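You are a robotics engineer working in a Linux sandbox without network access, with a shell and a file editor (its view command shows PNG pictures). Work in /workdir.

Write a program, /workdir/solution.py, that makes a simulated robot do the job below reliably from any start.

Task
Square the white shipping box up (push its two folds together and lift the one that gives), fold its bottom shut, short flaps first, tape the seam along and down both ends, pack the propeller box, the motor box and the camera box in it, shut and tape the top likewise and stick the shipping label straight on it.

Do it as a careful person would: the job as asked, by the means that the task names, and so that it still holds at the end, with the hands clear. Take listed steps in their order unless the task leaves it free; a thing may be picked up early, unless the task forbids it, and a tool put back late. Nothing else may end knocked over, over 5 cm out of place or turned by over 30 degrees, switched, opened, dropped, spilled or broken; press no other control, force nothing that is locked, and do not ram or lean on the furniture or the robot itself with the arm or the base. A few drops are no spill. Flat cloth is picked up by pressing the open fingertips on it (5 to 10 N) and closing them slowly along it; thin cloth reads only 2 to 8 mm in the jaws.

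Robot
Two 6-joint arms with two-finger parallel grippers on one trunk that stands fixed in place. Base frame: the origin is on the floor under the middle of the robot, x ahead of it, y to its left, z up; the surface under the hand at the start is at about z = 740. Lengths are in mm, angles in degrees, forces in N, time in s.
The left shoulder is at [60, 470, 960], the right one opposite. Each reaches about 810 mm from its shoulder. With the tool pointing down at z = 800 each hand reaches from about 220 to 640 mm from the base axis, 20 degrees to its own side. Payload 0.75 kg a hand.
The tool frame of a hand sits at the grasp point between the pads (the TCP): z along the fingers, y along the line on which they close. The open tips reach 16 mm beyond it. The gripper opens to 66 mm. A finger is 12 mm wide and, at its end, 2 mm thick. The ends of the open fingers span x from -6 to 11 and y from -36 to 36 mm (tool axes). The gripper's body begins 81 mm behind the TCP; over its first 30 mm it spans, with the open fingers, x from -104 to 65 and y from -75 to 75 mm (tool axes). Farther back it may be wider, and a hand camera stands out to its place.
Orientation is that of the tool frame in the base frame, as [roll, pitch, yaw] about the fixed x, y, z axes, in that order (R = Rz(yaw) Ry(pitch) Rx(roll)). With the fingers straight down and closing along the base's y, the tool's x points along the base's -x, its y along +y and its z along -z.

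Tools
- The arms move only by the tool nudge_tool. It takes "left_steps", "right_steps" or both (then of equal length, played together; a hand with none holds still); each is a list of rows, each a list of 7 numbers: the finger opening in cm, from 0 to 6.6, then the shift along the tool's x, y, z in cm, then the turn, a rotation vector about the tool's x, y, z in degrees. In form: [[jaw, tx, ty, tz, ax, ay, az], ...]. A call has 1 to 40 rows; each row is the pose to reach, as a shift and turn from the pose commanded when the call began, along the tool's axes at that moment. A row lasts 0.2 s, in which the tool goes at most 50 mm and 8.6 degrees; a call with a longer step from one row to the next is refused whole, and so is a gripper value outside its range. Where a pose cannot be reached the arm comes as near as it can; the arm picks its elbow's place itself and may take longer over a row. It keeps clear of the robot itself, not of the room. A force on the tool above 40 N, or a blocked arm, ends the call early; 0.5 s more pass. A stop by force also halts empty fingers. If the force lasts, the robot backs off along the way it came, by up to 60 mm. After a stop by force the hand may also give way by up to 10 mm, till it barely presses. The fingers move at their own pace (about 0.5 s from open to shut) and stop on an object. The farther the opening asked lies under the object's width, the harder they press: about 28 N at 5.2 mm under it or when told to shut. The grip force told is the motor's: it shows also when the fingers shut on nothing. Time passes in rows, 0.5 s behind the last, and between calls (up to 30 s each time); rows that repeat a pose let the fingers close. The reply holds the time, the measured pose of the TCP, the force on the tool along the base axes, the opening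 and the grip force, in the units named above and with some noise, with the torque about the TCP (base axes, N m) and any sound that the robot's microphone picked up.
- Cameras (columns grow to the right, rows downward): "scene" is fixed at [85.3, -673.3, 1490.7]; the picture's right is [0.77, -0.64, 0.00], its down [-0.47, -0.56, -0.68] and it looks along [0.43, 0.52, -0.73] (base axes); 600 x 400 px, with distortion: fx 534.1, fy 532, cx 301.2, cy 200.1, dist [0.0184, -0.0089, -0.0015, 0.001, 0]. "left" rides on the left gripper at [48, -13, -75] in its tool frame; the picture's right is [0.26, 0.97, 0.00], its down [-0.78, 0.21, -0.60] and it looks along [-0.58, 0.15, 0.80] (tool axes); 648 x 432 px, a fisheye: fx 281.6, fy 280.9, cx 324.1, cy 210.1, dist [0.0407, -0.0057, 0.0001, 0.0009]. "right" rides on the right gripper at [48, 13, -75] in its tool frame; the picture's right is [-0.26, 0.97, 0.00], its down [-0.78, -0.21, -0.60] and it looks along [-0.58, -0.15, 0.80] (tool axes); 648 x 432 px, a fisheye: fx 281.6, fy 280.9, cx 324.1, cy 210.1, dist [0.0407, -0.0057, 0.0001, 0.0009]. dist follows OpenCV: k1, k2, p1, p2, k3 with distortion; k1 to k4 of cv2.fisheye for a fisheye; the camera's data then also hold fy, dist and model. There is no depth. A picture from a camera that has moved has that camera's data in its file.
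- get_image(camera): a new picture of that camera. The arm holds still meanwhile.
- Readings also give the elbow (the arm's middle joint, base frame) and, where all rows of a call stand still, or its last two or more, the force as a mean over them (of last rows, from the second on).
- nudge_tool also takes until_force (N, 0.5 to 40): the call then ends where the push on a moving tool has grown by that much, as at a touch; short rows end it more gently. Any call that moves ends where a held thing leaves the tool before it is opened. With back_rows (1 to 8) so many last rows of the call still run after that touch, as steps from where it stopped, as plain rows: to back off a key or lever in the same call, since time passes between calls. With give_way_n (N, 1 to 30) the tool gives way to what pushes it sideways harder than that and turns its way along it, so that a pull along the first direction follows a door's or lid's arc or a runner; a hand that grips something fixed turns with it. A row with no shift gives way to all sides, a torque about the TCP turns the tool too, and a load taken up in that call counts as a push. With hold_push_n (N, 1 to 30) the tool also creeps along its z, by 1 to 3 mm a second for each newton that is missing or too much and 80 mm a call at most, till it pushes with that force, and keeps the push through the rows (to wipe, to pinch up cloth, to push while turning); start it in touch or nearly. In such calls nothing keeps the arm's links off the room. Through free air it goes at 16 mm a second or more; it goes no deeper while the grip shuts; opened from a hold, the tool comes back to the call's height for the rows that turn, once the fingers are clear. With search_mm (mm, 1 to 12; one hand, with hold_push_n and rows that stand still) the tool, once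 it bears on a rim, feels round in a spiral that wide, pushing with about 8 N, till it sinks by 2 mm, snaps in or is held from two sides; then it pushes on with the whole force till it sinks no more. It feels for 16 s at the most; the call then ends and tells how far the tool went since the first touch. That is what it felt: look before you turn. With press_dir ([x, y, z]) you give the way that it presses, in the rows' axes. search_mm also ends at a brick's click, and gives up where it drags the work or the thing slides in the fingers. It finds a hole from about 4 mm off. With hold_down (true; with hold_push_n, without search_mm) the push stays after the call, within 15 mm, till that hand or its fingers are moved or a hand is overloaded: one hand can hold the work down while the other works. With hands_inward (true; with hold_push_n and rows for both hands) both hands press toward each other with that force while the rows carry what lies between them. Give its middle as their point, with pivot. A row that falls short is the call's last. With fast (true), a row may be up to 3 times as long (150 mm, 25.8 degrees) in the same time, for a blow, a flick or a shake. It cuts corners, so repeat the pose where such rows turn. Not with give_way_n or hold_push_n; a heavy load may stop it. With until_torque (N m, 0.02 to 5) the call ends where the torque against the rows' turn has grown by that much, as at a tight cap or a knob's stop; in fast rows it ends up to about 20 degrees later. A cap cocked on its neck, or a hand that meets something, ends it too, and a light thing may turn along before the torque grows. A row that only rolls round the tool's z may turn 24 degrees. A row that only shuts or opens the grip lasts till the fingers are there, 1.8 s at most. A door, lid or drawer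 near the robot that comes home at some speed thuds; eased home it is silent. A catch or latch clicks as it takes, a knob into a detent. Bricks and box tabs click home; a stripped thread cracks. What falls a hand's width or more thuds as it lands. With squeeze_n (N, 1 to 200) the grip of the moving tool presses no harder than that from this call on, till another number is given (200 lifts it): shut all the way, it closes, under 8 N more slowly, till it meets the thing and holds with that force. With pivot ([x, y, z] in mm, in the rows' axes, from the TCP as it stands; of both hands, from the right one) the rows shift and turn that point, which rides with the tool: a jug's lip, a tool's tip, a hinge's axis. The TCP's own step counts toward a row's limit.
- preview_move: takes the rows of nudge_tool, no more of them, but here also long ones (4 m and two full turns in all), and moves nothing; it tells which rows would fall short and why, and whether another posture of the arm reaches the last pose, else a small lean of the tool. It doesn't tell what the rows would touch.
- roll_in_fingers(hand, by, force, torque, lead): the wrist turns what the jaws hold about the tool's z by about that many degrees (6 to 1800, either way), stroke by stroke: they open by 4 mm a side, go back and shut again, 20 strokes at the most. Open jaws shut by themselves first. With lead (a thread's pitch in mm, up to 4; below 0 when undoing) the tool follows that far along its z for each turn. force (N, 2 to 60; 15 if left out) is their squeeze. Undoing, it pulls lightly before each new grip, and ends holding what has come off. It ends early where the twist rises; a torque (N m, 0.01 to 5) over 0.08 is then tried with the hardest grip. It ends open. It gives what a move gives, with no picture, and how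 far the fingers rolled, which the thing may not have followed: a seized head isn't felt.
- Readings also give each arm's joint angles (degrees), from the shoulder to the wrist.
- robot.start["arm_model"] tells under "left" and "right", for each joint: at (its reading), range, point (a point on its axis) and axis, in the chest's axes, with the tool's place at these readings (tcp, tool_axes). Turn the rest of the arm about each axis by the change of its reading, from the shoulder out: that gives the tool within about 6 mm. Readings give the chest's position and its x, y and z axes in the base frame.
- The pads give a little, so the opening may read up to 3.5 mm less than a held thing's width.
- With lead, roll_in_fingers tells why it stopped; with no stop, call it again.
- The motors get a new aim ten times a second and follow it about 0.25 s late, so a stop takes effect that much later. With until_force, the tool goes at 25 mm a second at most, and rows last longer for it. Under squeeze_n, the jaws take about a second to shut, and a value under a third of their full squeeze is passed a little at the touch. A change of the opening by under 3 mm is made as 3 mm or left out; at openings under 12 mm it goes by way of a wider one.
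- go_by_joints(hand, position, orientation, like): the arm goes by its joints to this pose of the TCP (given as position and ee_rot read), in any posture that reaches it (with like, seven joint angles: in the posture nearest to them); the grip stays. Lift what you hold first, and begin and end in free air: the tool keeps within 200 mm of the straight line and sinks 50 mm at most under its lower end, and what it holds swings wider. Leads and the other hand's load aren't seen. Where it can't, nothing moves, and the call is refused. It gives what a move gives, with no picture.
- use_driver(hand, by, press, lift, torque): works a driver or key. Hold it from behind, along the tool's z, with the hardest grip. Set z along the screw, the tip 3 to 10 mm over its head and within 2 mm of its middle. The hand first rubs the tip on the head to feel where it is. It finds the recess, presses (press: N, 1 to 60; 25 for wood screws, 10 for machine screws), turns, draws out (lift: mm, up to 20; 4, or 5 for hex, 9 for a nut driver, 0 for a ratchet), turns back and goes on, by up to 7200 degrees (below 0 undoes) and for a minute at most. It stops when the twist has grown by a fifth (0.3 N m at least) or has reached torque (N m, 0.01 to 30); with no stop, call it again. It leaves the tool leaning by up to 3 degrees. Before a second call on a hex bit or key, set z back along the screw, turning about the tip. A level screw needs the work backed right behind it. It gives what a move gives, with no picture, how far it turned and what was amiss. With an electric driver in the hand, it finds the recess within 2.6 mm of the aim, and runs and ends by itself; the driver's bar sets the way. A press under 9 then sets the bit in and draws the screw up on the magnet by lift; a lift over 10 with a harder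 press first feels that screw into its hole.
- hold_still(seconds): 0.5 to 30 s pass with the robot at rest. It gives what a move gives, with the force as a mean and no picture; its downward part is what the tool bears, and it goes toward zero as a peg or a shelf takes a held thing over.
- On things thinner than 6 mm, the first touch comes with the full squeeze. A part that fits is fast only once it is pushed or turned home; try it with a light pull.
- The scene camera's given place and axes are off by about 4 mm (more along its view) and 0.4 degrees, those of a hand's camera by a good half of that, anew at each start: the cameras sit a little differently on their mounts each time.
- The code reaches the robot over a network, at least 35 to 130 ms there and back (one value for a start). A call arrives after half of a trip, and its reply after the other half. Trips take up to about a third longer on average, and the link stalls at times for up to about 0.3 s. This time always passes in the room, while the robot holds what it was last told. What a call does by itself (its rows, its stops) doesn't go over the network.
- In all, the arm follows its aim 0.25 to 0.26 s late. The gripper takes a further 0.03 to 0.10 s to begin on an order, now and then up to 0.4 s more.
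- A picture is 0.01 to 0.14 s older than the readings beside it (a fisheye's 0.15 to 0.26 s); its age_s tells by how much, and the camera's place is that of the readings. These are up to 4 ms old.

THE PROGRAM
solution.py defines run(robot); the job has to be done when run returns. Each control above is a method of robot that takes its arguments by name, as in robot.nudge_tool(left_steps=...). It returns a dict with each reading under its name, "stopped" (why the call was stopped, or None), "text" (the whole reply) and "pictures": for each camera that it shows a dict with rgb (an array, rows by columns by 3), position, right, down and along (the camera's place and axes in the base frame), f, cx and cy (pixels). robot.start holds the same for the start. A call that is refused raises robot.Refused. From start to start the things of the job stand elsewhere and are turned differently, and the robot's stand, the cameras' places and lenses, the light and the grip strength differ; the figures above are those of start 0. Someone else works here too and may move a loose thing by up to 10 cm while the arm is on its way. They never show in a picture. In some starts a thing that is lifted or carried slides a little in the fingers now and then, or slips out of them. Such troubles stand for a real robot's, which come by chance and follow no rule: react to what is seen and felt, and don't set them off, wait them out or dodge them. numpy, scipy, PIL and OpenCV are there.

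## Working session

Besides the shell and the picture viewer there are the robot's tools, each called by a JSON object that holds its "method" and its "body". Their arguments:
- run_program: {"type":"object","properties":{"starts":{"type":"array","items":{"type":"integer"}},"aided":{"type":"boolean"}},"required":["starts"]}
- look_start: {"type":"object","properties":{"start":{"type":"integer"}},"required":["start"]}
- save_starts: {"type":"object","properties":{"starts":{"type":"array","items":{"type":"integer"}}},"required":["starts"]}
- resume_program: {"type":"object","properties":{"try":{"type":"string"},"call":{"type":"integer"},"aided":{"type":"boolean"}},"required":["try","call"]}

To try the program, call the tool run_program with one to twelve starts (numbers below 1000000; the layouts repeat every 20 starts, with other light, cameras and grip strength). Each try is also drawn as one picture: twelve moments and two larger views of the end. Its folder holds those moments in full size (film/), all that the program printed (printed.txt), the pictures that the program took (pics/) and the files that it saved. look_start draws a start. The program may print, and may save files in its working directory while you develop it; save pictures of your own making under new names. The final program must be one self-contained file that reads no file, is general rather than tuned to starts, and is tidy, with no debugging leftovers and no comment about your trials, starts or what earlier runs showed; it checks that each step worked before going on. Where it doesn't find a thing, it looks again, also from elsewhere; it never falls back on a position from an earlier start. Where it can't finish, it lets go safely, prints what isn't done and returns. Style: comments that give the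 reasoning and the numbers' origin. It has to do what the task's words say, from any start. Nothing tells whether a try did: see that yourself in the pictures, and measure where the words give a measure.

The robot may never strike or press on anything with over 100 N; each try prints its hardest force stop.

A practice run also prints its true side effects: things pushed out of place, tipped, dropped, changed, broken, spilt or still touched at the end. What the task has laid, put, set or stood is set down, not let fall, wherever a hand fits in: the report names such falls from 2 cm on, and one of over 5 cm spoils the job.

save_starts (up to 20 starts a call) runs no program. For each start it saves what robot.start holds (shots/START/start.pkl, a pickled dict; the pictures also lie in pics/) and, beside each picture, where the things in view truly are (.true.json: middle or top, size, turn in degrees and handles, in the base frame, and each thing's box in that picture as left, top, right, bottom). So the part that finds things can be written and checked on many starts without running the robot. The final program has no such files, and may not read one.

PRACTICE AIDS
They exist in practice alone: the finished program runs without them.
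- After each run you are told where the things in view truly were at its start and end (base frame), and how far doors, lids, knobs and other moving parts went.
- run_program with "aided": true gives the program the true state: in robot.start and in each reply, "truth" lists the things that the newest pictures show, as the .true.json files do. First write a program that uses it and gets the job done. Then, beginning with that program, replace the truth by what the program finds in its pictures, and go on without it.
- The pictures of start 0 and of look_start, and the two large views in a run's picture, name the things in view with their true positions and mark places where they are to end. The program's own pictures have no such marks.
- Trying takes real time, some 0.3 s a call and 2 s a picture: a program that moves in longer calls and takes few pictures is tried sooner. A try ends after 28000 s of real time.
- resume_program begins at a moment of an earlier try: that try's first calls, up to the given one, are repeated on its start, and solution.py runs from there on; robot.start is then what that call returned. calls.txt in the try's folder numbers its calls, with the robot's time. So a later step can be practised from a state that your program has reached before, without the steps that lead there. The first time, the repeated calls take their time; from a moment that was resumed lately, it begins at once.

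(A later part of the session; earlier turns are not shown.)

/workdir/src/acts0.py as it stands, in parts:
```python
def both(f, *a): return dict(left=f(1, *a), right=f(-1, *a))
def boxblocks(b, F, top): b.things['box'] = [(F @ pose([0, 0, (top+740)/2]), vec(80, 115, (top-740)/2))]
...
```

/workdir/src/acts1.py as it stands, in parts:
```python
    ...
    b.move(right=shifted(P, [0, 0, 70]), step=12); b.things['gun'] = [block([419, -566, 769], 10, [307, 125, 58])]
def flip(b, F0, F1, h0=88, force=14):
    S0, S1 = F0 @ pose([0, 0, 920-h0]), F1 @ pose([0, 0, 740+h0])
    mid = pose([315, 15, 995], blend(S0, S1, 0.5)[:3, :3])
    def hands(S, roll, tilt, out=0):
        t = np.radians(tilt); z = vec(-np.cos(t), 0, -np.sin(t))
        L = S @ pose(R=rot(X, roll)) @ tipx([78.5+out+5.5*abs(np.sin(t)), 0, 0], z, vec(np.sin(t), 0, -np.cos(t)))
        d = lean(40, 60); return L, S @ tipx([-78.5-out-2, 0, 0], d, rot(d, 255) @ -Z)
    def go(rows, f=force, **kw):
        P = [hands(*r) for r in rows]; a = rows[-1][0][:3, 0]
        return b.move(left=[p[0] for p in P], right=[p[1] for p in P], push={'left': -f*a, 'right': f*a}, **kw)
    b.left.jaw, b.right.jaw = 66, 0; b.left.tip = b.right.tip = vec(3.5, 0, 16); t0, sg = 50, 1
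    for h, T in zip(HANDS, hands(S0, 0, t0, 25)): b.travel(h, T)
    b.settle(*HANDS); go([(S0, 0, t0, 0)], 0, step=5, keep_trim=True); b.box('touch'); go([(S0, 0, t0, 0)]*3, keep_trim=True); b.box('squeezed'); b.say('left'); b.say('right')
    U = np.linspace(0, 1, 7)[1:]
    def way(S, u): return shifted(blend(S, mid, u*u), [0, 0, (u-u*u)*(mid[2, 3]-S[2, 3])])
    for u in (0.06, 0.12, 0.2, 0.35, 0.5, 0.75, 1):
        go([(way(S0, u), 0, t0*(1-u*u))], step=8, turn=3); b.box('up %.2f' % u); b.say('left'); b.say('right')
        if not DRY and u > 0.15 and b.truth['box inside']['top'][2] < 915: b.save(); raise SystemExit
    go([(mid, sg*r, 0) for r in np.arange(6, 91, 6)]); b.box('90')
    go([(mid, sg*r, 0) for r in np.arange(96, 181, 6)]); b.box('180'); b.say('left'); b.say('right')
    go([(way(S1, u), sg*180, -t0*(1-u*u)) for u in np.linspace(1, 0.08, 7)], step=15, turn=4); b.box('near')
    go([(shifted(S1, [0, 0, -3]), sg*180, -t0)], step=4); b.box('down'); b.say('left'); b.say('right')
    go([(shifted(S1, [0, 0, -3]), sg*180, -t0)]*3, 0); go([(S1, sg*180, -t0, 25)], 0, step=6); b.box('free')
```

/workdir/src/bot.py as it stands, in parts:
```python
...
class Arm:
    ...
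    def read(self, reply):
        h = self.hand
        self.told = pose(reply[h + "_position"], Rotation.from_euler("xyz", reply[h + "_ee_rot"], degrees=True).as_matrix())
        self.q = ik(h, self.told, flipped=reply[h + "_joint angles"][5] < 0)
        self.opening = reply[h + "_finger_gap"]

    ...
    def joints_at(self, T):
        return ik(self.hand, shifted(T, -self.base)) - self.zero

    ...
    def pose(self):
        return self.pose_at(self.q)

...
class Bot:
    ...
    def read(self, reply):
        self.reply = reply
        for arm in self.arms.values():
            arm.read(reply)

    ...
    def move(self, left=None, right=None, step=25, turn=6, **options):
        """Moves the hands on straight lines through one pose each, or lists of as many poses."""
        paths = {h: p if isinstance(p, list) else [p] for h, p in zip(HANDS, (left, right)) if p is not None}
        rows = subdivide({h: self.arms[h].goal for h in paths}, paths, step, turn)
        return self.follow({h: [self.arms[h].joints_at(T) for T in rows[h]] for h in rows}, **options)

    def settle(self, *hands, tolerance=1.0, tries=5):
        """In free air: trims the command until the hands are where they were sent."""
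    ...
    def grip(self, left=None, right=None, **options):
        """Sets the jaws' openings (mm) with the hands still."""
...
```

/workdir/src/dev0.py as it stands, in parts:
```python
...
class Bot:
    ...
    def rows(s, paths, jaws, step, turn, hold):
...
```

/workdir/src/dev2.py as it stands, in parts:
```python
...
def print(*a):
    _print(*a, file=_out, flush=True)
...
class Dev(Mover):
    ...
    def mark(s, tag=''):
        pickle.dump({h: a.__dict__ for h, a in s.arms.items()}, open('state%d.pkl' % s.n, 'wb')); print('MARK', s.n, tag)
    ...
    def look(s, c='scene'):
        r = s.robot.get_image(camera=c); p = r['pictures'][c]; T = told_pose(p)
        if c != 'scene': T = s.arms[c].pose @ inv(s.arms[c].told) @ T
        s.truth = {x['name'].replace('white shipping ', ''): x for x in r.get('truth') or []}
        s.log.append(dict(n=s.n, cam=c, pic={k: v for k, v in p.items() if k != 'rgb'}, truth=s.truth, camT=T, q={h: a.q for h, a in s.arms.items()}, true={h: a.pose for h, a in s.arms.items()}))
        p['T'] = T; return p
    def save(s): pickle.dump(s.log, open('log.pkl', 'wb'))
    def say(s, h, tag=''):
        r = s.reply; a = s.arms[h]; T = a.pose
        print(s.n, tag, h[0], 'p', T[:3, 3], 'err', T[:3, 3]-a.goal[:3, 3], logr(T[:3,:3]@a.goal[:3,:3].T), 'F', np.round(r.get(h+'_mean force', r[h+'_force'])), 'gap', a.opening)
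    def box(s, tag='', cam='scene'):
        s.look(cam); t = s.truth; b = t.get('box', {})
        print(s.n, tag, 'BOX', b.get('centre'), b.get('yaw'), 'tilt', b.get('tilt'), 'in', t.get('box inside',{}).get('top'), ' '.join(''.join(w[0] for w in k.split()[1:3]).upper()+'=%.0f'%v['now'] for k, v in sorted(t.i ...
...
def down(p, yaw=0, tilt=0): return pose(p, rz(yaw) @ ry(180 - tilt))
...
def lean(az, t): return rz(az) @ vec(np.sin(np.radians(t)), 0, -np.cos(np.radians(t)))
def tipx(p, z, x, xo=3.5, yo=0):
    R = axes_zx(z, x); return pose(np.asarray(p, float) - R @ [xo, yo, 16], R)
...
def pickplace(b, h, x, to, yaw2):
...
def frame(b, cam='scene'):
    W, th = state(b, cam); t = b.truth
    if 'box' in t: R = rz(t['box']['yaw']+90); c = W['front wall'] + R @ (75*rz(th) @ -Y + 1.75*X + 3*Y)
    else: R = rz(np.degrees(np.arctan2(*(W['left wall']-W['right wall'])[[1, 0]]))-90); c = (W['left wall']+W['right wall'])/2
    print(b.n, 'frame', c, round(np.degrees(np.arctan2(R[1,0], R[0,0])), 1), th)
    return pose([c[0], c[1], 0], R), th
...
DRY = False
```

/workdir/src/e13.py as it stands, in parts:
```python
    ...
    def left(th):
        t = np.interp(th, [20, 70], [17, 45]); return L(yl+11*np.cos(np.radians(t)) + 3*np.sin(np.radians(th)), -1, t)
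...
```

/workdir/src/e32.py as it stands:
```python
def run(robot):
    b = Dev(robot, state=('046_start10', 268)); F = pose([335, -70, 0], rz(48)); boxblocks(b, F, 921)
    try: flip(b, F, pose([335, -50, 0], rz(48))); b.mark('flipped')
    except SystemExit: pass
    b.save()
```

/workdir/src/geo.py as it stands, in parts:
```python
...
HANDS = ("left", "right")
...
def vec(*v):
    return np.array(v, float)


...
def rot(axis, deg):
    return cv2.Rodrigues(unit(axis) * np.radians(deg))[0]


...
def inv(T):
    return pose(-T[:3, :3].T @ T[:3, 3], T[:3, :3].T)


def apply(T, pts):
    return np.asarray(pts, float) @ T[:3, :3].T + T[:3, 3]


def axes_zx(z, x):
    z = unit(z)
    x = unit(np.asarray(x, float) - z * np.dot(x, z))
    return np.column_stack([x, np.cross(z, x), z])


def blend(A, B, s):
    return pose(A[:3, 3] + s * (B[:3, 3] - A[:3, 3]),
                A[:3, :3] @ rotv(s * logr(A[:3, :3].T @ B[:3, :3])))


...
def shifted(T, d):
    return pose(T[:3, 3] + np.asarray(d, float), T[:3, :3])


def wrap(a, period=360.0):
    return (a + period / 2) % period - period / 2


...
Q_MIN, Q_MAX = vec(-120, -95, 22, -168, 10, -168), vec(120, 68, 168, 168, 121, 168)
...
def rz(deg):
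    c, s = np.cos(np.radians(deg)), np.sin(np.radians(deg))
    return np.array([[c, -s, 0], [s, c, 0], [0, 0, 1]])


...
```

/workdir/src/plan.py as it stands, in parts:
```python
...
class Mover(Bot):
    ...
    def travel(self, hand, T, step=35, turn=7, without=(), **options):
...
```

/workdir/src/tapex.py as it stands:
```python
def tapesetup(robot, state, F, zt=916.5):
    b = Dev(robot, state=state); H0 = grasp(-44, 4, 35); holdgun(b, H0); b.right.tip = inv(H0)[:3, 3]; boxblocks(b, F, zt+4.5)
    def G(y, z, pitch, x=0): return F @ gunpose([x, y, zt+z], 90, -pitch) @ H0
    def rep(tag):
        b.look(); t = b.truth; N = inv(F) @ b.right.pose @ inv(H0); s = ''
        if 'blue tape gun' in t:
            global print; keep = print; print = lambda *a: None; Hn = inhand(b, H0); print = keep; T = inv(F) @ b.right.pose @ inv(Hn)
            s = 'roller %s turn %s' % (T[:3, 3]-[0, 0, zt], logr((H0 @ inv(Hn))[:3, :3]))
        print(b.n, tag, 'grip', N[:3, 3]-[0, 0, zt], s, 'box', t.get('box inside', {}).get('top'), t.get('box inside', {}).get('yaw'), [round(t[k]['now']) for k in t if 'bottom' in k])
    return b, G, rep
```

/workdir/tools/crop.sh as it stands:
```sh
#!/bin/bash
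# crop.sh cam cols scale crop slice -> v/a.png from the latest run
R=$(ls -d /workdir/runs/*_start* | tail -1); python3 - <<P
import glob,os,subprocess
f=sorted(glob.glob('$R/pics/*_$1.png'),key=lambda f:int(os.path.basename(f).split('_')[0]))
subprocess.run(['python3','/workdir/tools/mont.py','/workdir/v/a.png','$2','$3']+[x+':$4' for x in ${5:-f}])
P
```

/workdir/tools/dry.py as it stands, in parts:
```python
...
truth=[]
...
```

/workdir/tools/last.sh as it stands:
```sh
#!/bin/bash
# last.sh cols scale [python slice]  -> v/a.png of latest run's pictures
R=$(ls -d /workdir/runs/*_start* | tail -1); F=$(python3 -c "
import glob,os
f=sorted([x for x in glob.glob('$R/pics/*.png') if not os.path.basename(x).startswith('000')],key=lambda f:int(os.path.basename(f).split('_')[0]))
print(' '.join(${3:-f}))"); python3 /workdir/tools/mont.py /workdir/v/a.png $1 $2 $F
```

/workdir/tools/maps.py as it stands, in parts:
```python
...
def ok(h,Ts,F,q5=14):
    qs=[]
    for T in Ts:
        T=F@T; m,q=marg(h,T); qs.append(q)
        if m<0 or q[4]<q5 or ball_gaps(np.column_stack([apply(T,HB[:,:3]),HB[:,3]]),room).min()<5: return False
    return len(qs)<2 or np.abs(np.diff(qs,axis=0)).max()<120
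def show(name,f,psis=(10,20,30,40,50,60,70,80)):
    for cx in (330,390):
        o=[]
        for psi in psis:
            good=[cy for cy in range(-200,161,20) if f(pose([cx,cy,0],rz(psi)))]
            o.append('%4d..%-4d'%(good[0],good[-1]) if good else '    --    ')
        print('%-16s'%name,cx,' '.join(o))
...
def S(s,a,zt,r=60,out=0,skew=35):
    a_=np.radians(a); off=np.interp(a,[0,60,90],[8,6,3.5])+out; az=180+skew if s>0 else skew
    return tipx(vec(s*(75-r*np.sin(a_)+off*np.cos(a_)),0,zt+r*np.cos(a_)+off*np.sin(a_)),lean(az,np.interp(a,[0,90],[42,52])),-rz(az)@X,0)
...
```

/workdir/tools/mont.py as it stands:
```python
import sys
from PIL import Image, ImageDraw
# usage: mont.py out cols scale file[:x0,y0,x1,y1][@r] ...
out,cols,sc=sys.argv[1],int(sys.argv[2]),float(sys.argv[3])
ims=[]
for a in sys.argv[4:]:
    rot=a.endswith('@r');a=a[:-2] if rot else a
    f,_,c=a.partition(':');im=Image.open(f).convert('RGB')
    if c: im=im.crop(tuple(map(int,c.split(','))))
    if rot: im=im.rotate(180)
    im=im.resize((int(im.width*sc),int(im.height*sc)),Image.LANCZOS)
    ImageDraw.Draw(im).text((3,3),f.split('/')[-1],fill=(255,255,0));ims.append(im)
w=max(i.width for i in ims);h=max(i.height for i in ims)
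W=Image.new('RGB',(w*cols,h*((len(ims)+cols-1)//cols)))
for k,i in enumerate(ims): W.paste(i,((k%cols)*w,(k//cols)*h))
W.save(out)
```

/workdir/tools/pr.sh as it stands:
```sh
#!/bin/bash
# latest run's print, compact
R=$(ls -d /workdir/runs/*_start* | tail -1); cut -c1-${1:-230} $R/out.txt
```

```bash
cd /workdir && tools/pr.sh 110
```

```text
box 0 0 0 [(-0.3, -0.1), (0.4, 1.2), (-0.2, 0.4)]
box 0 0 15 [(-4.3, -1.6), (6.1, -1.3), (-7.6, -1.2)]
283  BOX [294.0, -138.0, 866.0] -41.0 tilt 90 in [345.0, -80.0, 911.0] BB=90 BT=1 BW=92 FB=90 FT=0 LB=90 LT=0 
box 35 0 0 [(0.0, -1.3), (1.1, -1.9), (-0.1, -1.7)]
box 35 0 15 [(-6.1, -1.4), (6.5, -1.2), (-4.6, -1.3)]
297  BOX [292.0, -135.0, 866.0] -42.0 tilt 90 in [343.0, -78.0, 911.0] BB=90 BT=1 BW=92 FB=90 FT=1 LB=90 LT=0 
box 0 40 0 [(1.7, 0.5), (-0.0, 0.3), (0.6, -0.6)]
box 0 40 15 [(-3.7, -1.5), (6.1, -0.8), (-7.1, -1.2)]
308  BOX [290.0, -137.0, 866.0] -41.0 tilt 90 in [341.0, -80.0, 911.0] BB=90 BT=1 BW=92 FB=90 FT=0 LB=90 LT=0 
table 0 0 0 [(-0.6, 0.5), (-0.3, -0.6), (0.6, -0.8)]
call 315 STOP stopped in row 6 (right hand): the force on the tool passed its limit at 40 N (the readings are 
table 0 0 15 [(0.0, 0.0), (6.6, -0.2), (-15.8, -0.7)]
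320  BOX [290.0, -137.0, 866.0] -41.0 tilt 90 in [341.0, -80.0, 911.0] BB=90 BT=1 BW=92 FB=90 FT=0 LB=90 LT=0 
```

```bash
cd /workdir && cat > src/e34.py <<'E'
def run(robot):
    b = Dev(robot, state=('046_start10', 268)); F = pose([336, -70, 0], rz(48)); boxblocks(b, F, 921); b.left.tip = b.right.tip = vec(3.5, 0, 16)
    for name, tilt, up, rz_, force, h in (('a', 50, -1, (40, 60, 255), 25, 835), ('b', 30, -1, (-30, 45, 0), 14, 880), ('c', 50, 1, (-30, 45, 0), 14, 880)):
        if not DRY: F, _ = frame(b)
        def hands(z, out=0):
            t = np.radians(tilt); S = F @ pose([0, 0, h+z]); d = lean(*rz_[:2])
            return dict(left=S @ tipx([78.5+out+5.5*np.sin(t), 0, 0], vec(-np.cos(t), 0, -np.sin(t)), up*vec(-np.sin(t), 0, np.cos(t))), right=S @ tipx([-78.5-out-3, 0, 0], d, rot(d, rz_[2]) @ -Z))
        b.left.jaw, b.right.jaw = 66, 0; a = F[:3, 0]; P = {'left': -force*a, 'right': force*a}
        for k, T in hands(0, 25).items(): b.travel(k, T)
        b.settle(*HANDS); b.move(**hands(0), step=5, keep_trim=True); b.move(**{k: [T]*3 for k, T in hands(0).items()}, push=P, keep_trim=True)
        if name == 'a': b.look('left'); b.look('right')
        for z in (20, -4):
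            b.move(**hands(z), step=5, push=P, keep_trim=True); b.box(name+str(z)); b.say('left'); b.say('right')
        b.move(**hands(0, 25), step=6)
    b.save()
E
./b.sh src/geo.py src/bot.py src/plan.py src/dev2.py src/acts0.py src/tapex.py src/acts1.py src/e34.py && python3 tools/dry.py runs/045_start10 | tail -5
```

```text
built 645

left [-44.  49.  32. -54.  80. -84.] [-36.  59.  49. -32.  92. 108.]
right [-31. -22. 122. -70.  24.  68.] [ 78.  20. 146. 118.  51. 114.]
```

{"method": "resume_program", "body": {"try": "046_start10", "call": 268, "aided": true}}

```text
start 10: the program ran to its end; ended at 600 s after 40 calls; force stops 0; side effects: none; picture: runs/049_start10/film.png
truly, at the start (base frame, mm): white shipping box middle [383.0, -180.0, 742.0], turned -90.0 degrees; propeller box middle [393.0, 55.0, 755.0], turned -88.0 degrees; white shipping box inside top [338.0, -180.0, 818.0], turned -90.0 degrees; motor box middle [300.0, 5.0, 760.0], turned -86.0 degrees; camera box middle [284.0, 125.0, 757.0], turned -41.0 degrees; shipping label middle [515.0, 85.0, 815.0], turned -90.0 degrees; white shipping box back wall middle [383.0, -330.0, 751.0], turned to 178.0 degrees (shut 90.0, open 0.0); white shipping box back bottom flap middle [294.0, -330.0, 751.0], turned to 0.0 degrees (shut 90.0, open 0.0); white shipping box back top flap middle [472.0, -330.0, 751.0], turned to 0.0 degrees (shut 90.0, open 0.0); white shipping box left wall middle [383.0, -145.0, 748.0], turned to 2.0 degrees (shut 90.0, open 0.0); white shipping box front bottom flap middle [294.0, -180.0, 742.0], turned to 0.0 degrees (shut 90.0, open 0.0); white shipping box front top flap middle [472.0, -180.0, 742.0], turned to 0.0 degrees (shut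 90.0, open 0.0); white shipping box left bottom flap middle [298.0, -145.0, 748.0], turned to 0.0 degrees (shut 90.0, open 0.0); white shipping box left top flap middle [468.0, -145.0, 748.0], turned to 0.0 degrees (shut 90.0, open 0.0); blue tape gun middle [419.0, -566.0, 769.0], turned 10.0 degrees; label feeder middle [541.0, 85.0, 777.0], turned -90.0 degrees
truly, at the end (base frame, mm): white shipping box middle [278.0, -132.0, 866.0], turned -44.0 degrees; propeller box middle [400.0, 288.0, 755.0], turned -90.0 degrees; white shipping box inside top [331.0, -76.0, 911.0], turned -44.0 degrees; motor box middle [270.0, 201.0, 760.0], turned -90.0 degrees; camera box middle [270.0, 289.0, 757.0], turned 0.0 degrees; shipping label middle [515.0, 85.0, 815.0], turned -90.0 degrees; white shipping box back wall middle [387.0, -24.0, 866.0], turned to 91.8 degrees (shut 90.0, open 0.0); white shipping box front bottom flap middle [305.0, -104.0, 917.0], turned to 90.1 degrees (shut 90.0, open 0.0); white shipping box back bottom flap middle [361.0, -51.0, 917.0], turned to 90.0 degrees (shut 90.0, open 0.0); white shipping box front top flap middle [279.0, -132.0, 778.0], turned to 0.3 degrees (shut 90.0, open 0.0); white shipping box back top flap middle [387.0, -24.0, 778.0], turned to 0.5 degrees (shut 90.0, open 0.0); white shipping box left bottom flap middle [279.0, -28.0, 913.0], turned to 89.8 degrees (shut 90.0, open 0.0); white shipping box left wall middle [252.0, -1.0, 866.0], turned to 88.2 degrees (shut 90.0, open 0.0); label feeder middle [541.0, 85.0, 777.0], turned -90.0 degrees; white shipping box left top flap middle [252.0, -1.0, 782.0], turned to 0.0 degrees (shut 90.0, open 0.0); leaflet middle [774.0, -245.0, 873.0], turned -90.0 degrees
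truly, parts that move: white shipping box back wall turns from 90 (shut) to 0 (open) degrees: 178 at the start, 91.8 to 178 on the way, 91.8 at the end; white shipping box back bottom flap turns from 90 (shut) to 0 (open) degrees: 0 at the start, 0 to 90.1 on the way, 90 at the end; white shipping box back top flap turns from 90 (shut) to 0 (open) degrees: 0 at the start, 0 to 0.5 on the way, 0.5 at the end; white shipping box left wall turns from 90 (shut) to 0 (open) degrees: 2 at the start, 2 to 88.2 on the way, 88.2 at the end; white shipping box front bottom flap turns from 90 (shut) to 0 (open) degrees: 0 at the start, 0 to 90.1 on the way, 90.1 at the end; white shipping box front top flap turns from 90 (shut) to 0 (open) degrees: 0 at the start, 0 to 0.9 on the way, 0.3 at the end; white shipping box left bottom flap turns from 90 (shut) to 0 (open) degrees: 0 at the start, 0 to 89.8 on the way, 89.8 at the end; white shipping box left top flap turns from 90 (shut) to 0 (open) degrees: 0 at the start, 0 to 0 on the way, 0 at the end
```

```bash
cd /workdir && tools/pr.sh 100; tools/last.sh 2 0.8 "[x for x in f if 'scene' not in x][-2:]"
```

```text
269 frame [333.9 -69.6 866. ] 48.0 88.2
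277 a20 BOX [284.0, -127.0, 866.0] -42.0 tilt 90 in [335.0, -70.0, 911.0] BB=90 BT=0 BW=92 FB=90 FT=
277  l p [395.2  -2.2 870.5] err [0.9 0.3 1. ] [0.2 0.2 0.1] F [13. 16. -6.] gap 65.9
277  r p [ 275.5 -145.5  860.6] err [ 0.  -1.2 -1.6] [-0.2  0.  -0.1] F [ -5.  -7. -10.] gap 0.0
279 a-4 BOX [284.0, -127.0, 866.0] -42.0 tilt 90 in [335.0, -70.0, 911.0] BB=90 BT=0 BW=92 FB=90 FT=
279  l p [395.4  -2.2 847.5] err [1.1 0.2 2. ] [-0.2 -0.5  0.2] F [16. 13.  4.] gap 65.9
279  r p [ 274.6 -144.9  838.3] err [-0.8 -0.6  0.1] [0.1 0.1 0. ] F [-15. -18.   7.] gap 0.0
281 frame [332.8 -72.5 866. ] 47.0 88.2
292 b20 BOX [281.0, -130.0, 884.0] -43.0 tilt 91 in [334.0, -74.0, 927.0] BB=90 BT=0 BW=92 FB=90 FT=
292  l p [394.7  -4.1 909.2] err [-1.8  0.1 -1.9] [ 0.5  0.3 -0.1] F [ 8.  8. -6.] gap 65.9
292  r p [ 268.2 -137.   910.1] err [-0.6 -2.3 -3.7] [-0.3  0.3 -0.2] F [ -8. -10.  -8.] gap 0.0
294 b-4 BOX [282.0, -127.0, 866.0] -43.0 tilt 90 in [334.0, -71.0, 911.0] BB=90 BT=0 BW=92 FB=90 FT=
294  l p [396.8  -2.3 886.8] err [ 0.3  1.9 -0.2] [ 0.1 -0.2  0.2] F [11.  7.  3.] gap 65.9
294  r p [ 269.  -134.   891.7] err [0.2 0.7 2. ] [ 0.4  0.  -0.3] F [-9. -7. 10.] gap 0.0
296 frame [331.8 -73.5 866. ] 47.0 88.2
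305 c20 BOX [280.0, -132.0, 885.0] -43.0 tilt 92 in [333.0, -75.0, 927.0] BB=90 BT=0 BW=92 FB=90 FT=
305  l p [396.1  -4.2 909.5] err [-1.  -0.7 -0.5] [ 0.  -0.3  0.2] F [11.  4. -6.] gap 65.9
305  r p [ 267.9 -138.4  911. ] err [ 0.1 -2.7 -2.8] [-0.3  0.  -0.3] F [-7. -8. -9.] gap 0.0
307 c-4 BOX [281.0, -130.0, 866.0] -43.0 tilt 90 in [333.0, -74.0, 911.0] BB=90 BT=0 BW=92 FB=90 FT=
307  l p [397.1  -3.8 886.1] err [ 0.  -0.3  0.1] [-0.1 -0.2  0.2] F [11.  6.  4.] gap 65.9
307  r p [ 267.4 -137.1  890.4] err [-0.4 -1.4  0.6] [ 0.3 -0.1 -0.6] F [-7. -6.  8.] gap 0.0
```

View /workdir/v/a.png

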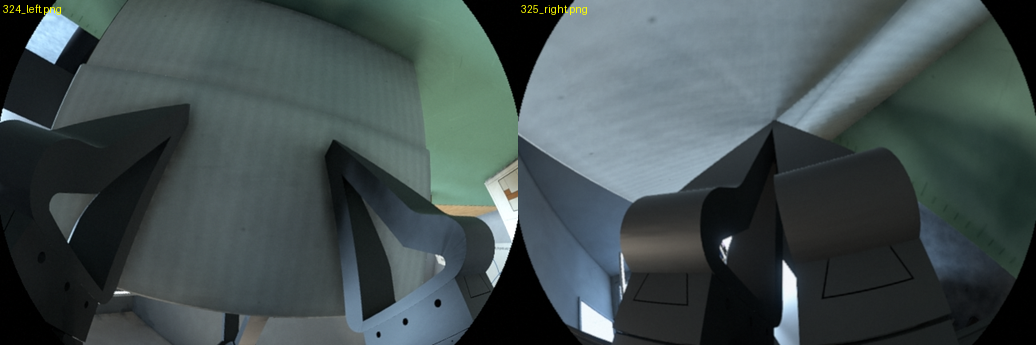

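```bash
cd /workdir
python3 - <<'E'
s=open('src/acts1.py').read()
s=s[:s.index('def flip')]+'''def flip(b, F0, F1, h0=86, force=15):
    S0, S1 = F0 @ pose([0, 0, 920-h0]), F1 @ pose([0, 0, 740+h0])
    mid = pose([315, 15, 995], blend(S0, S1, 0.5)[:3, :3])
    def hands(S, roll, tilt, ln, out=0):
        t = np.radians(tilt); z = vec(-np.cos(t), 0, -np.sin(t))
        L = S @ pose(R=rot(X, roll)) @ tipx([78.5+out+5.5*abs(np.sin(t)), 0, 0], z, vec(-np.sin(t), 0, np.cos(t)))
        d = lean(-30, ln); return L, S @ tipx([-78.5-out-3, 0, 0], d, -Z)
    def go(rows, f=force, **kw):
        P = [hands(*r) for r in rows]; a = rows[-1][0][:3, 0]
        return b.move(left=[p[0] for p in P], right=[p[1] for p in P], push={'left': -f*a, 'right': f*a}, **kw)
    def tell(tag): b.box(tag); b.say('left'); b.say('right')
    b.left.jaw, b.right.jaw = 66, 0; b.left.tip = b.right.tip = vec(3.5, 0, 16); t0, t1, sg = 50, 35, -1
    for h, T in zip(HANDS, hands(S0, 0, t0, 45, 25)): b.travel(h, T)
    b.settle(*HANDS); go([(S0, 0, t0, 45, 0)], 0, step=5, keep_trim=True); go([(S0, 0, t0, 45, 0)]*3, keep_trim=True); tell('squeezed')
    def way(S, u): return shifted(blend(S, mid, u*u), [0, 0, (u-u*u)*(mid[2, 3]-S[2, 3])])
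    for U in ([0.15], np.linspace(0.15, 1, 7)[1:]):
        go([(way(S0, u), 0, t0*(1-u*u), 45+15*u) for u in U], step=10, turn=4); tell('up')
        if not DRY and b.truth['box inside']['top'][2] < 915: raise SystemExit
    go([(mid, sg*r, 0, 60) for r in np.arange(6, 91, 6)]); tell('90')
    go([(mid, sg*r, 0, 60) for r in np.arange(96, 181, 6)]); tell('180')
    go([(way(S1, u), sg*180, -t1*(1-u*u), 45+15*u) for u in np.linspace(1, 0.12, 7)], step=15, turn=4); tell('near')
    go([(shifted(S1, [0, 0, -3]), sg*180, -t1, 45)], step=4); tell('down')
    go([(shifted(S1, [0, 0, -3]), sg*180, -t1, 45)]*3, 0); go([(S1, sg*180, -t1, 45, 25)], 0, step=6); b.box('free')
'''
open('src/acts1.py','w').write(s)
E
./b.sh src/geo.py src/bot.py src/plan.py src/dev2.py src/acts0.py src/tapex.py src/acts1.py src/e32.py && python3 tools/dry.py runs/045_start10 | tail -5
```

```text
built 635

left [-43.  44.  25. -78.  80. -79.] [-29.  58.  74. -35. 104. 120.]
right [-32.   3. 109. -81.  23.  70.] [ 87.  19. 141.  70.  59. 130.]
```

{"method": "resume_program", "body": {"try": "046_start10", "call": 268, "aided": true}}

```text
start 10: the program ran to its end; ended at 584 s after 22 calls; force stops 0; side effects: none; picture: runs/050_start10/film.png
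truly, at the start (base frame, mm): white shipping box middle [383.0, -180.0, 742.0], turned -90.0 degrees; propeller box middle [393.0, 55.0, 755.0], turned -88.0 degrees; white shipping box inside top [338.0, -180.0, 818.0], turned -90.0 degrees; motor box middle [300.0, 5.0, 760.0], turned -86.0 degrees; camera box middle [284.0, 125.0, 757.0], turned -41.0 degrees; shipping label middle [515.0, 85.0, 815.0], turned -90.0 degrees; white shipping box back wall middle [383.0, -330.0, 751.0], turned to 178.0 degrees (shut 90.0, open 0.0); white shipping box back bottom flap middle [294.0, -330.0, 751.0], turned to 0.0 degrees (shut 90.0, open 0.0); white shipping box back top flap middle [472.0, -330.0, 751.0], turned to 0.0 degrees (shut 90.0, open 0.0); white shipping box left wall middle [383.0, -145.0, 748.0], turned to 2.0 degrees (shut 90.0, open 0.0); white shipping box front bottom flap middle [294.0, -180.0, 742.0], turned to 0.0 degrees (shut 90.0, open 0.0); white shipping box front top flap middle [472.0, -180.0, 742.0], turned to 0.0 degrees (shut 90.0, open 0.0); white shipping box left bottom flap middle [298.0, -145.0, 748.0], turned to 0.0 degrees (shut 90.0, open 0.0); white shipping box left top flap middle [468.0, -145.0, 748.0], turned to 0.0 degrees (shut 90.0, open 0.0); blue tape gun middle [419.0, -566.0, 769.0], turned 10.0 degrees; label feeder middle [541.0, 85.0, 777.0], turned -90.0 degrees
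truly, at the end (base frame, mm): white shipping box middle [287.0, -109.0, 792.0], turned 138.0 degrees; propeller box middle [400.0, 288.0, 755.0], turned -90.0 degrees; white shipping box inside top [338.0, -52.0, 748.0], turned 138.0 degrees; motor box middle [270.0, 201.0, 760.0], turned -90.0 degrees; camera box middle [270.0, 289.0, 757.0], turned 0.0 degrees; shipping label middle [515.0, 85.0, 815.0], turned -90.0 degrees; white shipping box front top flap middle [287.0, -109.0, 881.0], turned to 0.8 degrees (shut 90.0, open 0.0); white shipping box back top flap middle [386.0, 8.0, 881.0], turned to 0.2 degrees (shut 90.0, open 0.0); white shipping box back wall middle [386.0, 8.0, 793.0], turned to 91.8 degrees (shut 90.0, open 0.0); white shipping box front bottom flap middle [313.0, -81.0, 742.0], turned to 90.1 degrees (shut 90.0, open 0.0); white shipping box back bottom flap middle [361.0, -20.0, 742.0], turned to 89.9 degrees (shut 90.0, open 0.0); label feeder middle [541.0, 85.0, 777.0], turned -90.0 degrees; white shipping box right top flap middle [253.0, 24.0, 877.0], turned to -0.0 degrees (shut 90.0, open 0.0); white shipping box right wall middle [253.0, 24.0, 792.0], turned to 88.2 degrees (shut 90.0, open 0.0); white shipping box left bottom flap middle [391.0, -100.0, 746.0], turned to 89.8 degrees (shut 90.0, open 0.0); white shipping box left top flap middle [420.0, -125.0, 877.0], turned to 0.0 degrees (shut 90.0, open 0.0)
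truly, parts that move: white shipping box back wall turns from 90 (shut) to 0 (open) degrees: 178 at the start, 91.8 to 178 on the way, 91.8 at the end; white shipping box back bottom flap turns from 90 (shut) to 0 (open) degrees: 0 at the start, 0 to 90.1 on the way, 89.9 at the end; white shipping box back top flap turns from 90 (shut) to 0 (open) degrees: 0 at the start, 0 to 0.2 on the way, 0.2 at the end; white shipping box left wall turns from 90 (shut) to 0 (open) degrees: 2 at the start, 2 to 88.2 on the way, 88.2 at the end; white shipping box front bottom flap turns from 90 (shut) to 0 (open) degrees: 0 at the start, 0 to 90.1 on the way, 90.1 at the end; white shipping box front top flap turns from 90 (shut) to 0 (open) degrees: 0 at the start, 0 to 0.9 on the way, 0.8 at the end; white shipping box left bottom flap turns from 90 (shut) to 0 (open) degrees: 0 at the start, 0 to 89.8 on the way, 89.8 at the end; white shipping box left top flap turns from 90 (shut) to 0 (open) degrees: 0 at the start, 0 to 0 on the way, 0 at the end
```

```bash
cd /workdir && tools/pr.sh 100; tools/crop.sh scene 4 1.0 140,80,440,340 "f[-8:]"
```

```text
275 squeezed BOX [285.0, -126.0, 867.0] -42.0 tilt 90 in [336.0, -68.0, 911.0] BB=90 BT=0 BW=92 FB=9
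275  l p [400.8   2.  844.3] err [1.8 0.9 0.3] [ 0.1 -0.1  0.1] F [25. -4. -4.] gap 65.9
275  r p [ 273.9 -134.   847.5] err [ 1.8 -0.7 -0.3] [ 0.2  0.1 -0.2] F [-9. -6. -6.] gap 0.0
277 up BOX [284.0, -124.0, 890.0] -42.0 tilt 92 in [336.0, -65.0, 932.0] BB=90 BT=0 BW=92 FB=90 FT=1
277  l p [398.9   3.4 867.5] err [ 0.3  0.3 -0.4] [ 0.4 -0.3  0.1] F [11.  7. -6.] gap 65.9
277  r p [ 272.1 -132.9  869.8] err [ 1.  -1.3 -1.8] [ 0.1  0.3 -0.2] F [-8. -6. -8.] gap 0.0
279 up BOX [259.0, -39.0, 1026.0] -42.0 tilt 91 in [305.0, 24.0, 1068.0] BB=90 BT=0 BW=92 FB=90 FT=1
279  l p [377.3  83.2 991.7] err [-1.  -2.   0.2] [ 0. -0. -0.] F [22. -0. -6.] gap 65.9
279  r p [ 250.2  -52.3 1003.9] err [ 1.3 -3.  -2.1] [-0.4  0.3 -0.4] F [ -7. -22.  -2.] gap 0.0
281 90 BOX [245.0, -25.0, 991.0] 137.0 tilt 90 in [263.0, 61.0, 982.0] BB=90 BT=0 BW=92 FB=90 FT=1 L
281  l p [380.9  82.2 995.7] err [ 0.1 -0.7  0.7] [-0.1  0.3 -0.2] F [ 8.  9. -7.] gap 65.9
281  r p [ 249.6  -50.  1005.2] err [ 0.7 -0.7 -0.8] [-0.   0.1 -0.1] F [ -9. -18.   1.] gap 0.0
283 180 BOX [269.0, -47.0, 972.0] 138.0 tilt 91 in [326.0, 3.0, 926.0] BB=90 BT=0 BW=92 FB=90 FT=1 L
283  l p [378.2  84.9 998.6] err [-0.  -0.4  0.1] [0.  0.2 0.1] F [20.  0. -6.] gap 65.9
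283  r p [ 248.4  -49.1 1005.4] err [-0.5  0.2 -0.6] [-0.2  0.1  0.2] F [ -9. -11.  -0.] gap 0.0
285 near BOX [288.0, -112.0, 821.0] 138.0 tilt 91 in [343.0, -58.0, 776.0] BB=90 BT=0 BW=92 FB=90 FT
285  l p [396.9  19.6 860.5] err [ 0.1 -0.4  2.3] [-0.3 -0.1  0.2] F [-4. 20.  4.] gap 65.9
285  r p [ 270.7 -114.1  858.4] err [-0.6 -1.6 -1.4] [-0.3  0.1 -0.6] F [-8. -6.  4.] gap 0.0
287 down BOX [288.0, -111.0, 797.0] 138.0 tilt 91 in [340.0, -55.0, 751.0] BB=90 BT=0 BW=92 FB=90 FT
287  l p [398.6  18.3 836.9] err [ 1.6 -0.6  1.9] [-0.1 -0.2  0.1] F [ 0. 15.  3.] gap 65.9
287  r p [ 272.6 -115.3  835.4] err [ 0.5 -2.  -1.3] [ 0.1  0.1 -0.4] F [-7. -5.  4.] gap 0.0
290 free BOX [287.0, -109.0, 792.0] 138.0 tilt 90 in [338.0, -52.0, 748.0] BB=90 BT=0 BW=92 FB=90 FT
MARK 290 flipped
```

View /workdir/v/a.png

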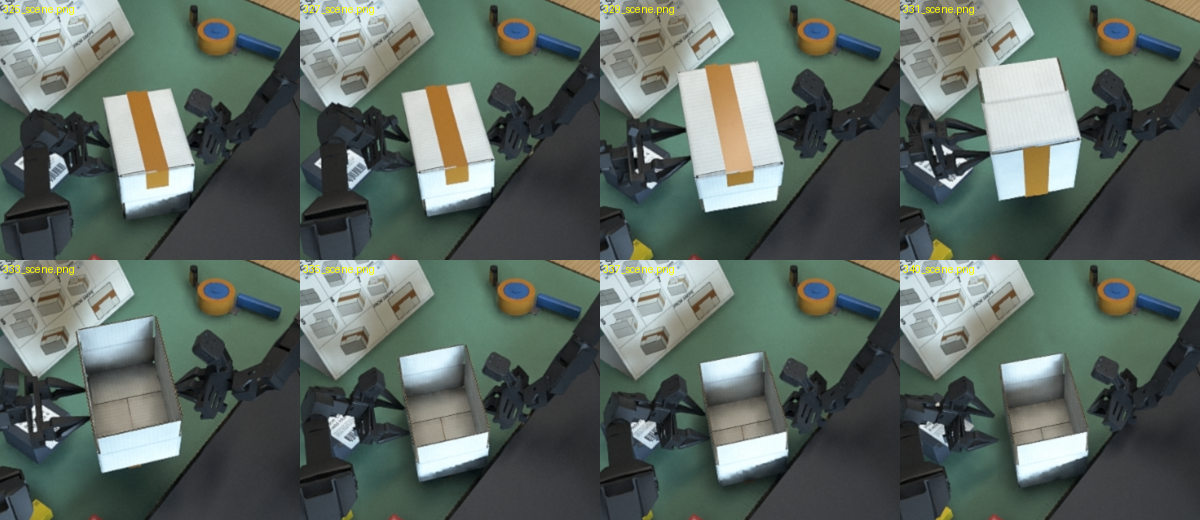

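```bash
cd /workdir
cat >> src/acts1.py <<'E'
def upright(b):
    b.look(); t = b.truth['box inside']; psi = wrap(t['yaw']+90-48, 180)+48; print(b.n, 'upright', t['top'], psi); return pose([*t['top'][:2], 0], rz(psi))
def flare(b, F, top=68, zt=844.5):
    def P(s, x, z): return F @ tipx([s*(x+33), 0, zt+z], lean(-90*s, 12), s*Y)
    def arc(s, A, r=55): return [P(s, 75+r*np.sin(np.radians(a))-np.interp(a, [0, 60, 90], [0, 1, 0]), r*np.cos(np.radians(a))) for a in A]
    b.left.jaw = b.right.jaw = 66; b.left.tip = b.right.tip = vec(3.5, 0, 16)
    for h, s in zip(HANDS, (1, -1)): b.travel(h, P(s, 60, 98))
    b.move(**both(P, 60, 55), step=12); b.move(**both(P, 72, 55), step=6)
    f = lambda s, a: F[:3, :3] @ (8*vec(s*np.cos(np.radians(a)), 0, -np.sin(np.radians(a))))
    b.move(**both(arc, np.linspace(0, top/2, 6)), push=both(f, top/2), wait=0); b.move(**both(arc, np.linspace(top/2, top, 6)[1:]), push=both(f, top)); b.box('flared')
    b.move(**both(arc, np.linspace(top, 15, 6))); b.move(**both(P, 85, 98)); b.box('rest')
GOODS = {'propeller box': (140, 44, 30), 'motor box': (52, 52, 40), 'camera box': (70, 48, 34)}
def pack(b, F, name, h, sx, centre, off, roll=0, t=22):
    size = GOODS[name]; arm = b.arms[h]; arm.jaw = 66; arm.tip = np.zeros(3)
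    Hh = pose([off, 0, size[2]/2-3], axes_zx(lean(0, t), -X))      # tool in the object's frame
    for again in (0, 1):
        b.look(h if again else 'scene'); x = b.truth.get(name) or KNOWN_GOODS[name]
        cands = [pose(x['centre'], rz(x['yaw']+k)) @ Hh for k in ((0, 90, 180, 270) if name == 'motor box' else (0, 180))]
        P = max(cands, key=lambda T: min((arm.joints_at(T)-Q_MIN).min(), (Q_MAX-arm.joints_at(T)).min()))
        b.travel(h, shifted(P, [0, 0, 60]))
    b.settle(h); b.move(**{h: P}, step=10, keep_trim=True); b.settle(h); b.grip(**{h: 0}); b.say(h, 'gripped'); b.move(**{h: shifted(P, [0, 0, 70])}, step=15)
    b.held[h] = np.array([[*apply(inv(Hh), [d, 0, 0]), 32] for d in np.linspace(-size[0]/2+20, size[0]/2-20, 4)])
    Q = lambda z: F @ pose([*centre, 747+size[2]/2+z], rot(X, -roll) @ rz(0 if sx > 0 else 180)) @ Hh
    b.travel(h, Q(185)); b.settle(h); b.move(**{h: Q(100)}, step=12, keep_trim=True); b.settle(h); b.box('half'); b.look(h)
    b.move(**{h: Q(3+22*abs(np.sin(np.radians(roll))))}, step=8, keep_trim=True); b.say(h, 'down'); b.box('down'); print('   ', b.truth.get(name, {}).get('centre'))
    b.grip(**{h: size[1]+10}); b.held[h] = np.zeros((0, 4)); b.move(**{h: Q(185)}, step=15, keep_trim=True); b.box('out'); b.look(h)
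    if name in b.truth: print('   in box', apply(inv(F), b.truth[name]['centre']), b.truth[name]['yaw'], b.truth[name].get('tilt'))
KNOWN_GOODS = {'propeller box': dict(centre=[400, 288, 755], yaw=-90), 'motor box': dict(centre=[270, 201, 760], yaw=-90, name='motor box'), 'camera box': dict(centre=[270, 289, 757], yaw=0)}
E
cat > src/e35.py <<'E'
def run(robot):
    b = Dev(robot, state=('050_start10', 290)); F = pose([338, -52, 0], rz(48)); boxblocks(b, F, 921)
    flare(b, F); F = upright(b); b.things['box'] = [(F @ pose([0, 0, 830]), vec(120, 115, 90))]; b.mark('flared')
    b.travel('right', down([330, -330, 1000], 0))
    pack(b, F, 'propeller box', 'left', -1, (0, -40), 38, roll=8); F = upright(b); b.mark('prop')
    b.travel('left', down([270, 201, 900], 0)); pickplace(b, 'left', KNOWN_GOODS['motor box'], (255, 135), -15); KNOWN_GOODS['motor box'] = dict(centre=[255, 135, 760], yaw=-15)
    if DRY: b.look = lambda *a: None; b.truth = {'box inside': dict(top=[338, -52, 0], yaw=138)}
    b.travel('left', down([330, 330, 950], 0))
    pack(b, F, 'motor box', 'right', 1, (41, 24), 0); F = upright(b); b.mark('motor'); b.travel('right', down([330, -330, 1000], 0))
    pack(b, F, 'camera box', 'left', -1, (-32, 24), 8); F = upright(b); b.mark('camera'); b.save()
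E
./b.sh src/geo.py src/bot.py src/plan.py src/dev2.py src/acts0.py src/tapex.py src/acts1.py src/e35.py && V=1 python3 tools/dry.py runs/050_start10 2>&1| tail -25
```

```text
built 668
Traceback (most recent call last):
  File "/workdir/tools/dry.py", line 29, in <module>
    G['DRY']=True; G['run'](Fake())
                   ~~~~~~~~^^^^^^^^
  File "<string>", line 663, in run
  File "<string>", line 654, in pack
  File "<string>", line 439, in travel
GiveUp: the left arm cannot reach [ 341. -106.  959.] [-60.  62.  11. -14.  95.  74.]
```

```bash
cd /workdir && cat > src/e35.py <<'E'
def run(robot):
    b = Dev(robot, state=('050_start10', 290)); F = pose([338, -52, 0], rz(48)); boxblocks(b, F, 921)
    flare(b, F); F = upright(b); b.things['box'] = [(F @ pose([0, 0, 830]), vec(120, 115, 90))]; b.mark('flared')
    if DRY: b.look = lambda *a: None; b.truth = {'box inside': dict(top=[338, -52, 0], yaw=138)}
    for name, to, yaw, centre, off, roll in (('propeller box', (300, 175), -100, (0, -40), 38, 8), ('motor box', (260, 145), -105, (41, 24), 0, 0)):
        b.travel('right', down([330, -330, 1000], 0)); x = dict(KNOWN_GOODS[name], name=name)
        b.travel('left', down([*x['centre'][:2], 900], 0)); pickplace(b, 'left', x, to, yaw+180); KNOWN_GOODS[name] = dict(centre=[*to, x['centre'][2]], yaw=yaw)
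        b.travel('left', down([330, 400, 950], 0))
        pack(b, F, name, 'right', 1, centre, off, roll); F = upright(b); b.mark(name)
    b.travel('right', down([330, -330, 1000], 0))
    pack(b, F, 'camera box', 'left', -1, (-32, 24), 8); F = upright(b); b.mark('camera'); b.save()
E
./b.sh src/geo.py src/bot.py src/plan.py src/dev2.py src/acts0.py src/tapex.py src/acts1.py src/e35.py && V=1 python3 tools/dry.py runs/050_start10 2>&1| tail -25
```

```text
built 669
Traceback (most recent call last):
  File "/workdir/tools/dry.py", line 29, in <module>
    G['DRY']=True; G['run'](Fake())
                   ~~~~~~~~^^^^^^^^
  File "<string>", line 667, in run
  File "<string>", line 650, in pack
  File "<string>", line 439, in travel
GiveUp: the right arm cannot reach [293. 138. 827.] [ 70.  75.  11.  -3. 115. 168.]
```

```bash
cd /workdir && python3 - <<'E'
__name__='x'
exec(open('/workdir/tools/maps.py').read())
def P(sx,c,off,roll,z,h,y=None,t=22): return pose([c[0],c[1] if y is None else y,747+h/2+z],rot(X,-roll)@rz(0 if sx>0 else 180))@pose([off,0,h/2-3],axes_zx(lean(0,t),-X))
print(' '*21,' '.join('%-10d'%p for p in (10,20,30,40,50,60,70,80)))
for n,a,h in (('prop',(-1,(0,-40),38,10),30),('motor',(1,(41,24),0,3),40),('cam',(-1,(-32,24),8,3),34)):
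    show(n,lambda F: ok('left',[P(*a,180,h,24),P(*a,120,h),P(*a,3,h)],F))
for z in (962,885):
  show('pinch%d'%z,lambda F: all(ok(h,[pose([0,s*112,z+d],axes_zx(-Z,-X)) for d in (0,50)],F) for h,s in zip(HANDS,(1,-1))))
E
```

```text
                      10         20         30         40         50         60         70         80        
prop             330  -20..160   -20..160   -20..160   -40..160   -40..160   -40..160   -60..160   -60..160 
prop             390   20..160    20..160    20..160     0..160     0..160     0..160   -20..160   -20..160 
motor            330  -60..160   -60..160   -40..160   -40..160   -40..160   -20..160   -20..160     0..160 
motor            390  -20..160   -20..160   -20..160     0..160     0..160     0..160    20..160    20..160 
cam              330  -40..160   -40..160   -60..160   -60..160   -60..160   -60..160   -60..160   -60..160 
cam              390    0..160     0..160   -20..160   -20..160   -20..160   -40..160   -40..160   -40..160 
pinch962         330 -100..80   -100..60   -100..40   -100..20   -100..0     -80..-40   -60..-60      --    
pinch962         390  -60..40    -80..20    -80..-20   -80..-40      --         --         --         --    
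pinch885         330 -140..120  -140..100  -140..80   -140..60   -120..40   -120..0    -100..-20   -80..-40 
pinch885         390 -100..80   -100..60   -120..40   -100..0    -100..-20  -100..-60   -80..-80      --    
```

```bash
cd /workdir && python3 - <<'E'
s=open('src/acts1.py').read()
s=s.replace("""    Q = lambda z: F @ pose([*centre, 747+size[2]/2+z], rot(X, -roll) @ rz(0 if sx > 0 else 180)) @ Hh
    b.travel(h, Q(185)); b.settle(h); b.move(**{h: Q(100)}, step=12, keep_trim=True);""","""    Q = lambda z: F @ pose([centre[0], np.interp(z, [120, 180], [centre[1], 24]), 747+size[2]/2+z], rot(X, -roll) @ rz(0 if sx > 0 else 180)) @ Hh
    b.travel(h, Q(180)); b.settle(h); b.move(**{h: [Q(120), Q(100)]}, step=12, keep_trim=True);""").replace("b.move(**{h: Q(185)}, step=15","b.move(**{h: [Q(120), Q(180)]}, step=15")
s+='''def carry(b, F0, F1, z=885):
    def P(s, F, dz=0): return F @ pose([0, s*111.7, z+dz], axes_zx(lean(0, 0 if s > 0 else 20), -X))
    b.left.jaw = b.right.jaw = 40
    for h, s in zip(HANDS, (1, -1)): b.travel(h, P(s, F0, 60))
    b.settle(*HANDS); b.move(**both(P, F0), step=12, keep_trim=True); b.grip(0, 0); b.move(**both(P, F0, 12), step=6, keep_trim=True)
    b.move(**both(lambda s: [P(s, blend(F0, F1, u), 12) for u in np.linspace(0, 1, 8)[1:]]), keep_trim=True); b.move(**both(P, F1, -1), step=4, keep_trim=True); b.grip(30, 30); b.move(**both(P, F1, 60), step=15)
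'''
open('src/acts1.py','w').write(s)
E
cat > src/e35.py <<'E'
def run(robot):
    b = Dev(robot, state=('050_start10', 290)); F0 = pose([338, -52, 0], rz(48)); boxblocks(b, F0, 921); F = pose([330, -15, 0], rz(48))
    if DRY: b.look = lambda *a: None; b.truth = {'box inside': dict(top=[330, -15, 0], yaw=138)}
    carry(b, F0, F); F = upright(b); boxblocks(b, F, 921); b.mark('carried')
    flare(b, F); F = upright(b); b.things['box'] = [(F @ pose([0, 0, 830]), vec(120, 115, 90))]; b.mark('flared')
    b.travel('right', down([330, -330, 1000], 0))
    for name, a in (('propeller box', (-1, (0, -40), 38, 10)), ('motor box', (1, (41, 24), 0, 3)), ('camera box', (-1, (-32, 24), 8, 3))):
        pack(b, F, name, 'left', *a); F = upright(b); b.mark(name)
    b.save()
E
./b.sh src/geo.py src/bot.py src/plan.py src/dev2.py src/acts0.py src/tapex.py src/acts1.py src/e35.py && V=1 python3 tools/dry.py runs/050_start10 2>&1| tail -25
```

```text
built 673
299 upright [330, -15, 0] 48.0
MARK 299 carried
307 upright [330, -15, 0] 48.0
MARK 307 flared
312 gripped l [ -35.   33.  106.   28.   57. -136.]
316 down l [-59.  55.  58. -18.  55.  91.]
    None
318 upright [330, -15, 0] 48.0
MARK 318 propeller box
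322 gripped l [ -65.   20.  130.   52.   29. -103.]
326 down l [ -67.   51.   65.   28.   74. -121.]
    None
328 upright [330, -15, 0] 48.0
MARK 328 motor box
332 gripped l [ -53.   14.  145.   75.   20. -116.]
336 down l [-60.  47.  74. -20.  54.  91.]
    None
338 upright [330, -15, 0] 48.0
MARK 338 camera box

left [ -70.   -3.   49.  -48.   20. -136.] [-35.  56. 145.  75.  97. 107.]
right [ 28. -10.  83. -80.  31. -89.] [ 78.  25. 134.  15.  77. 121.]
```

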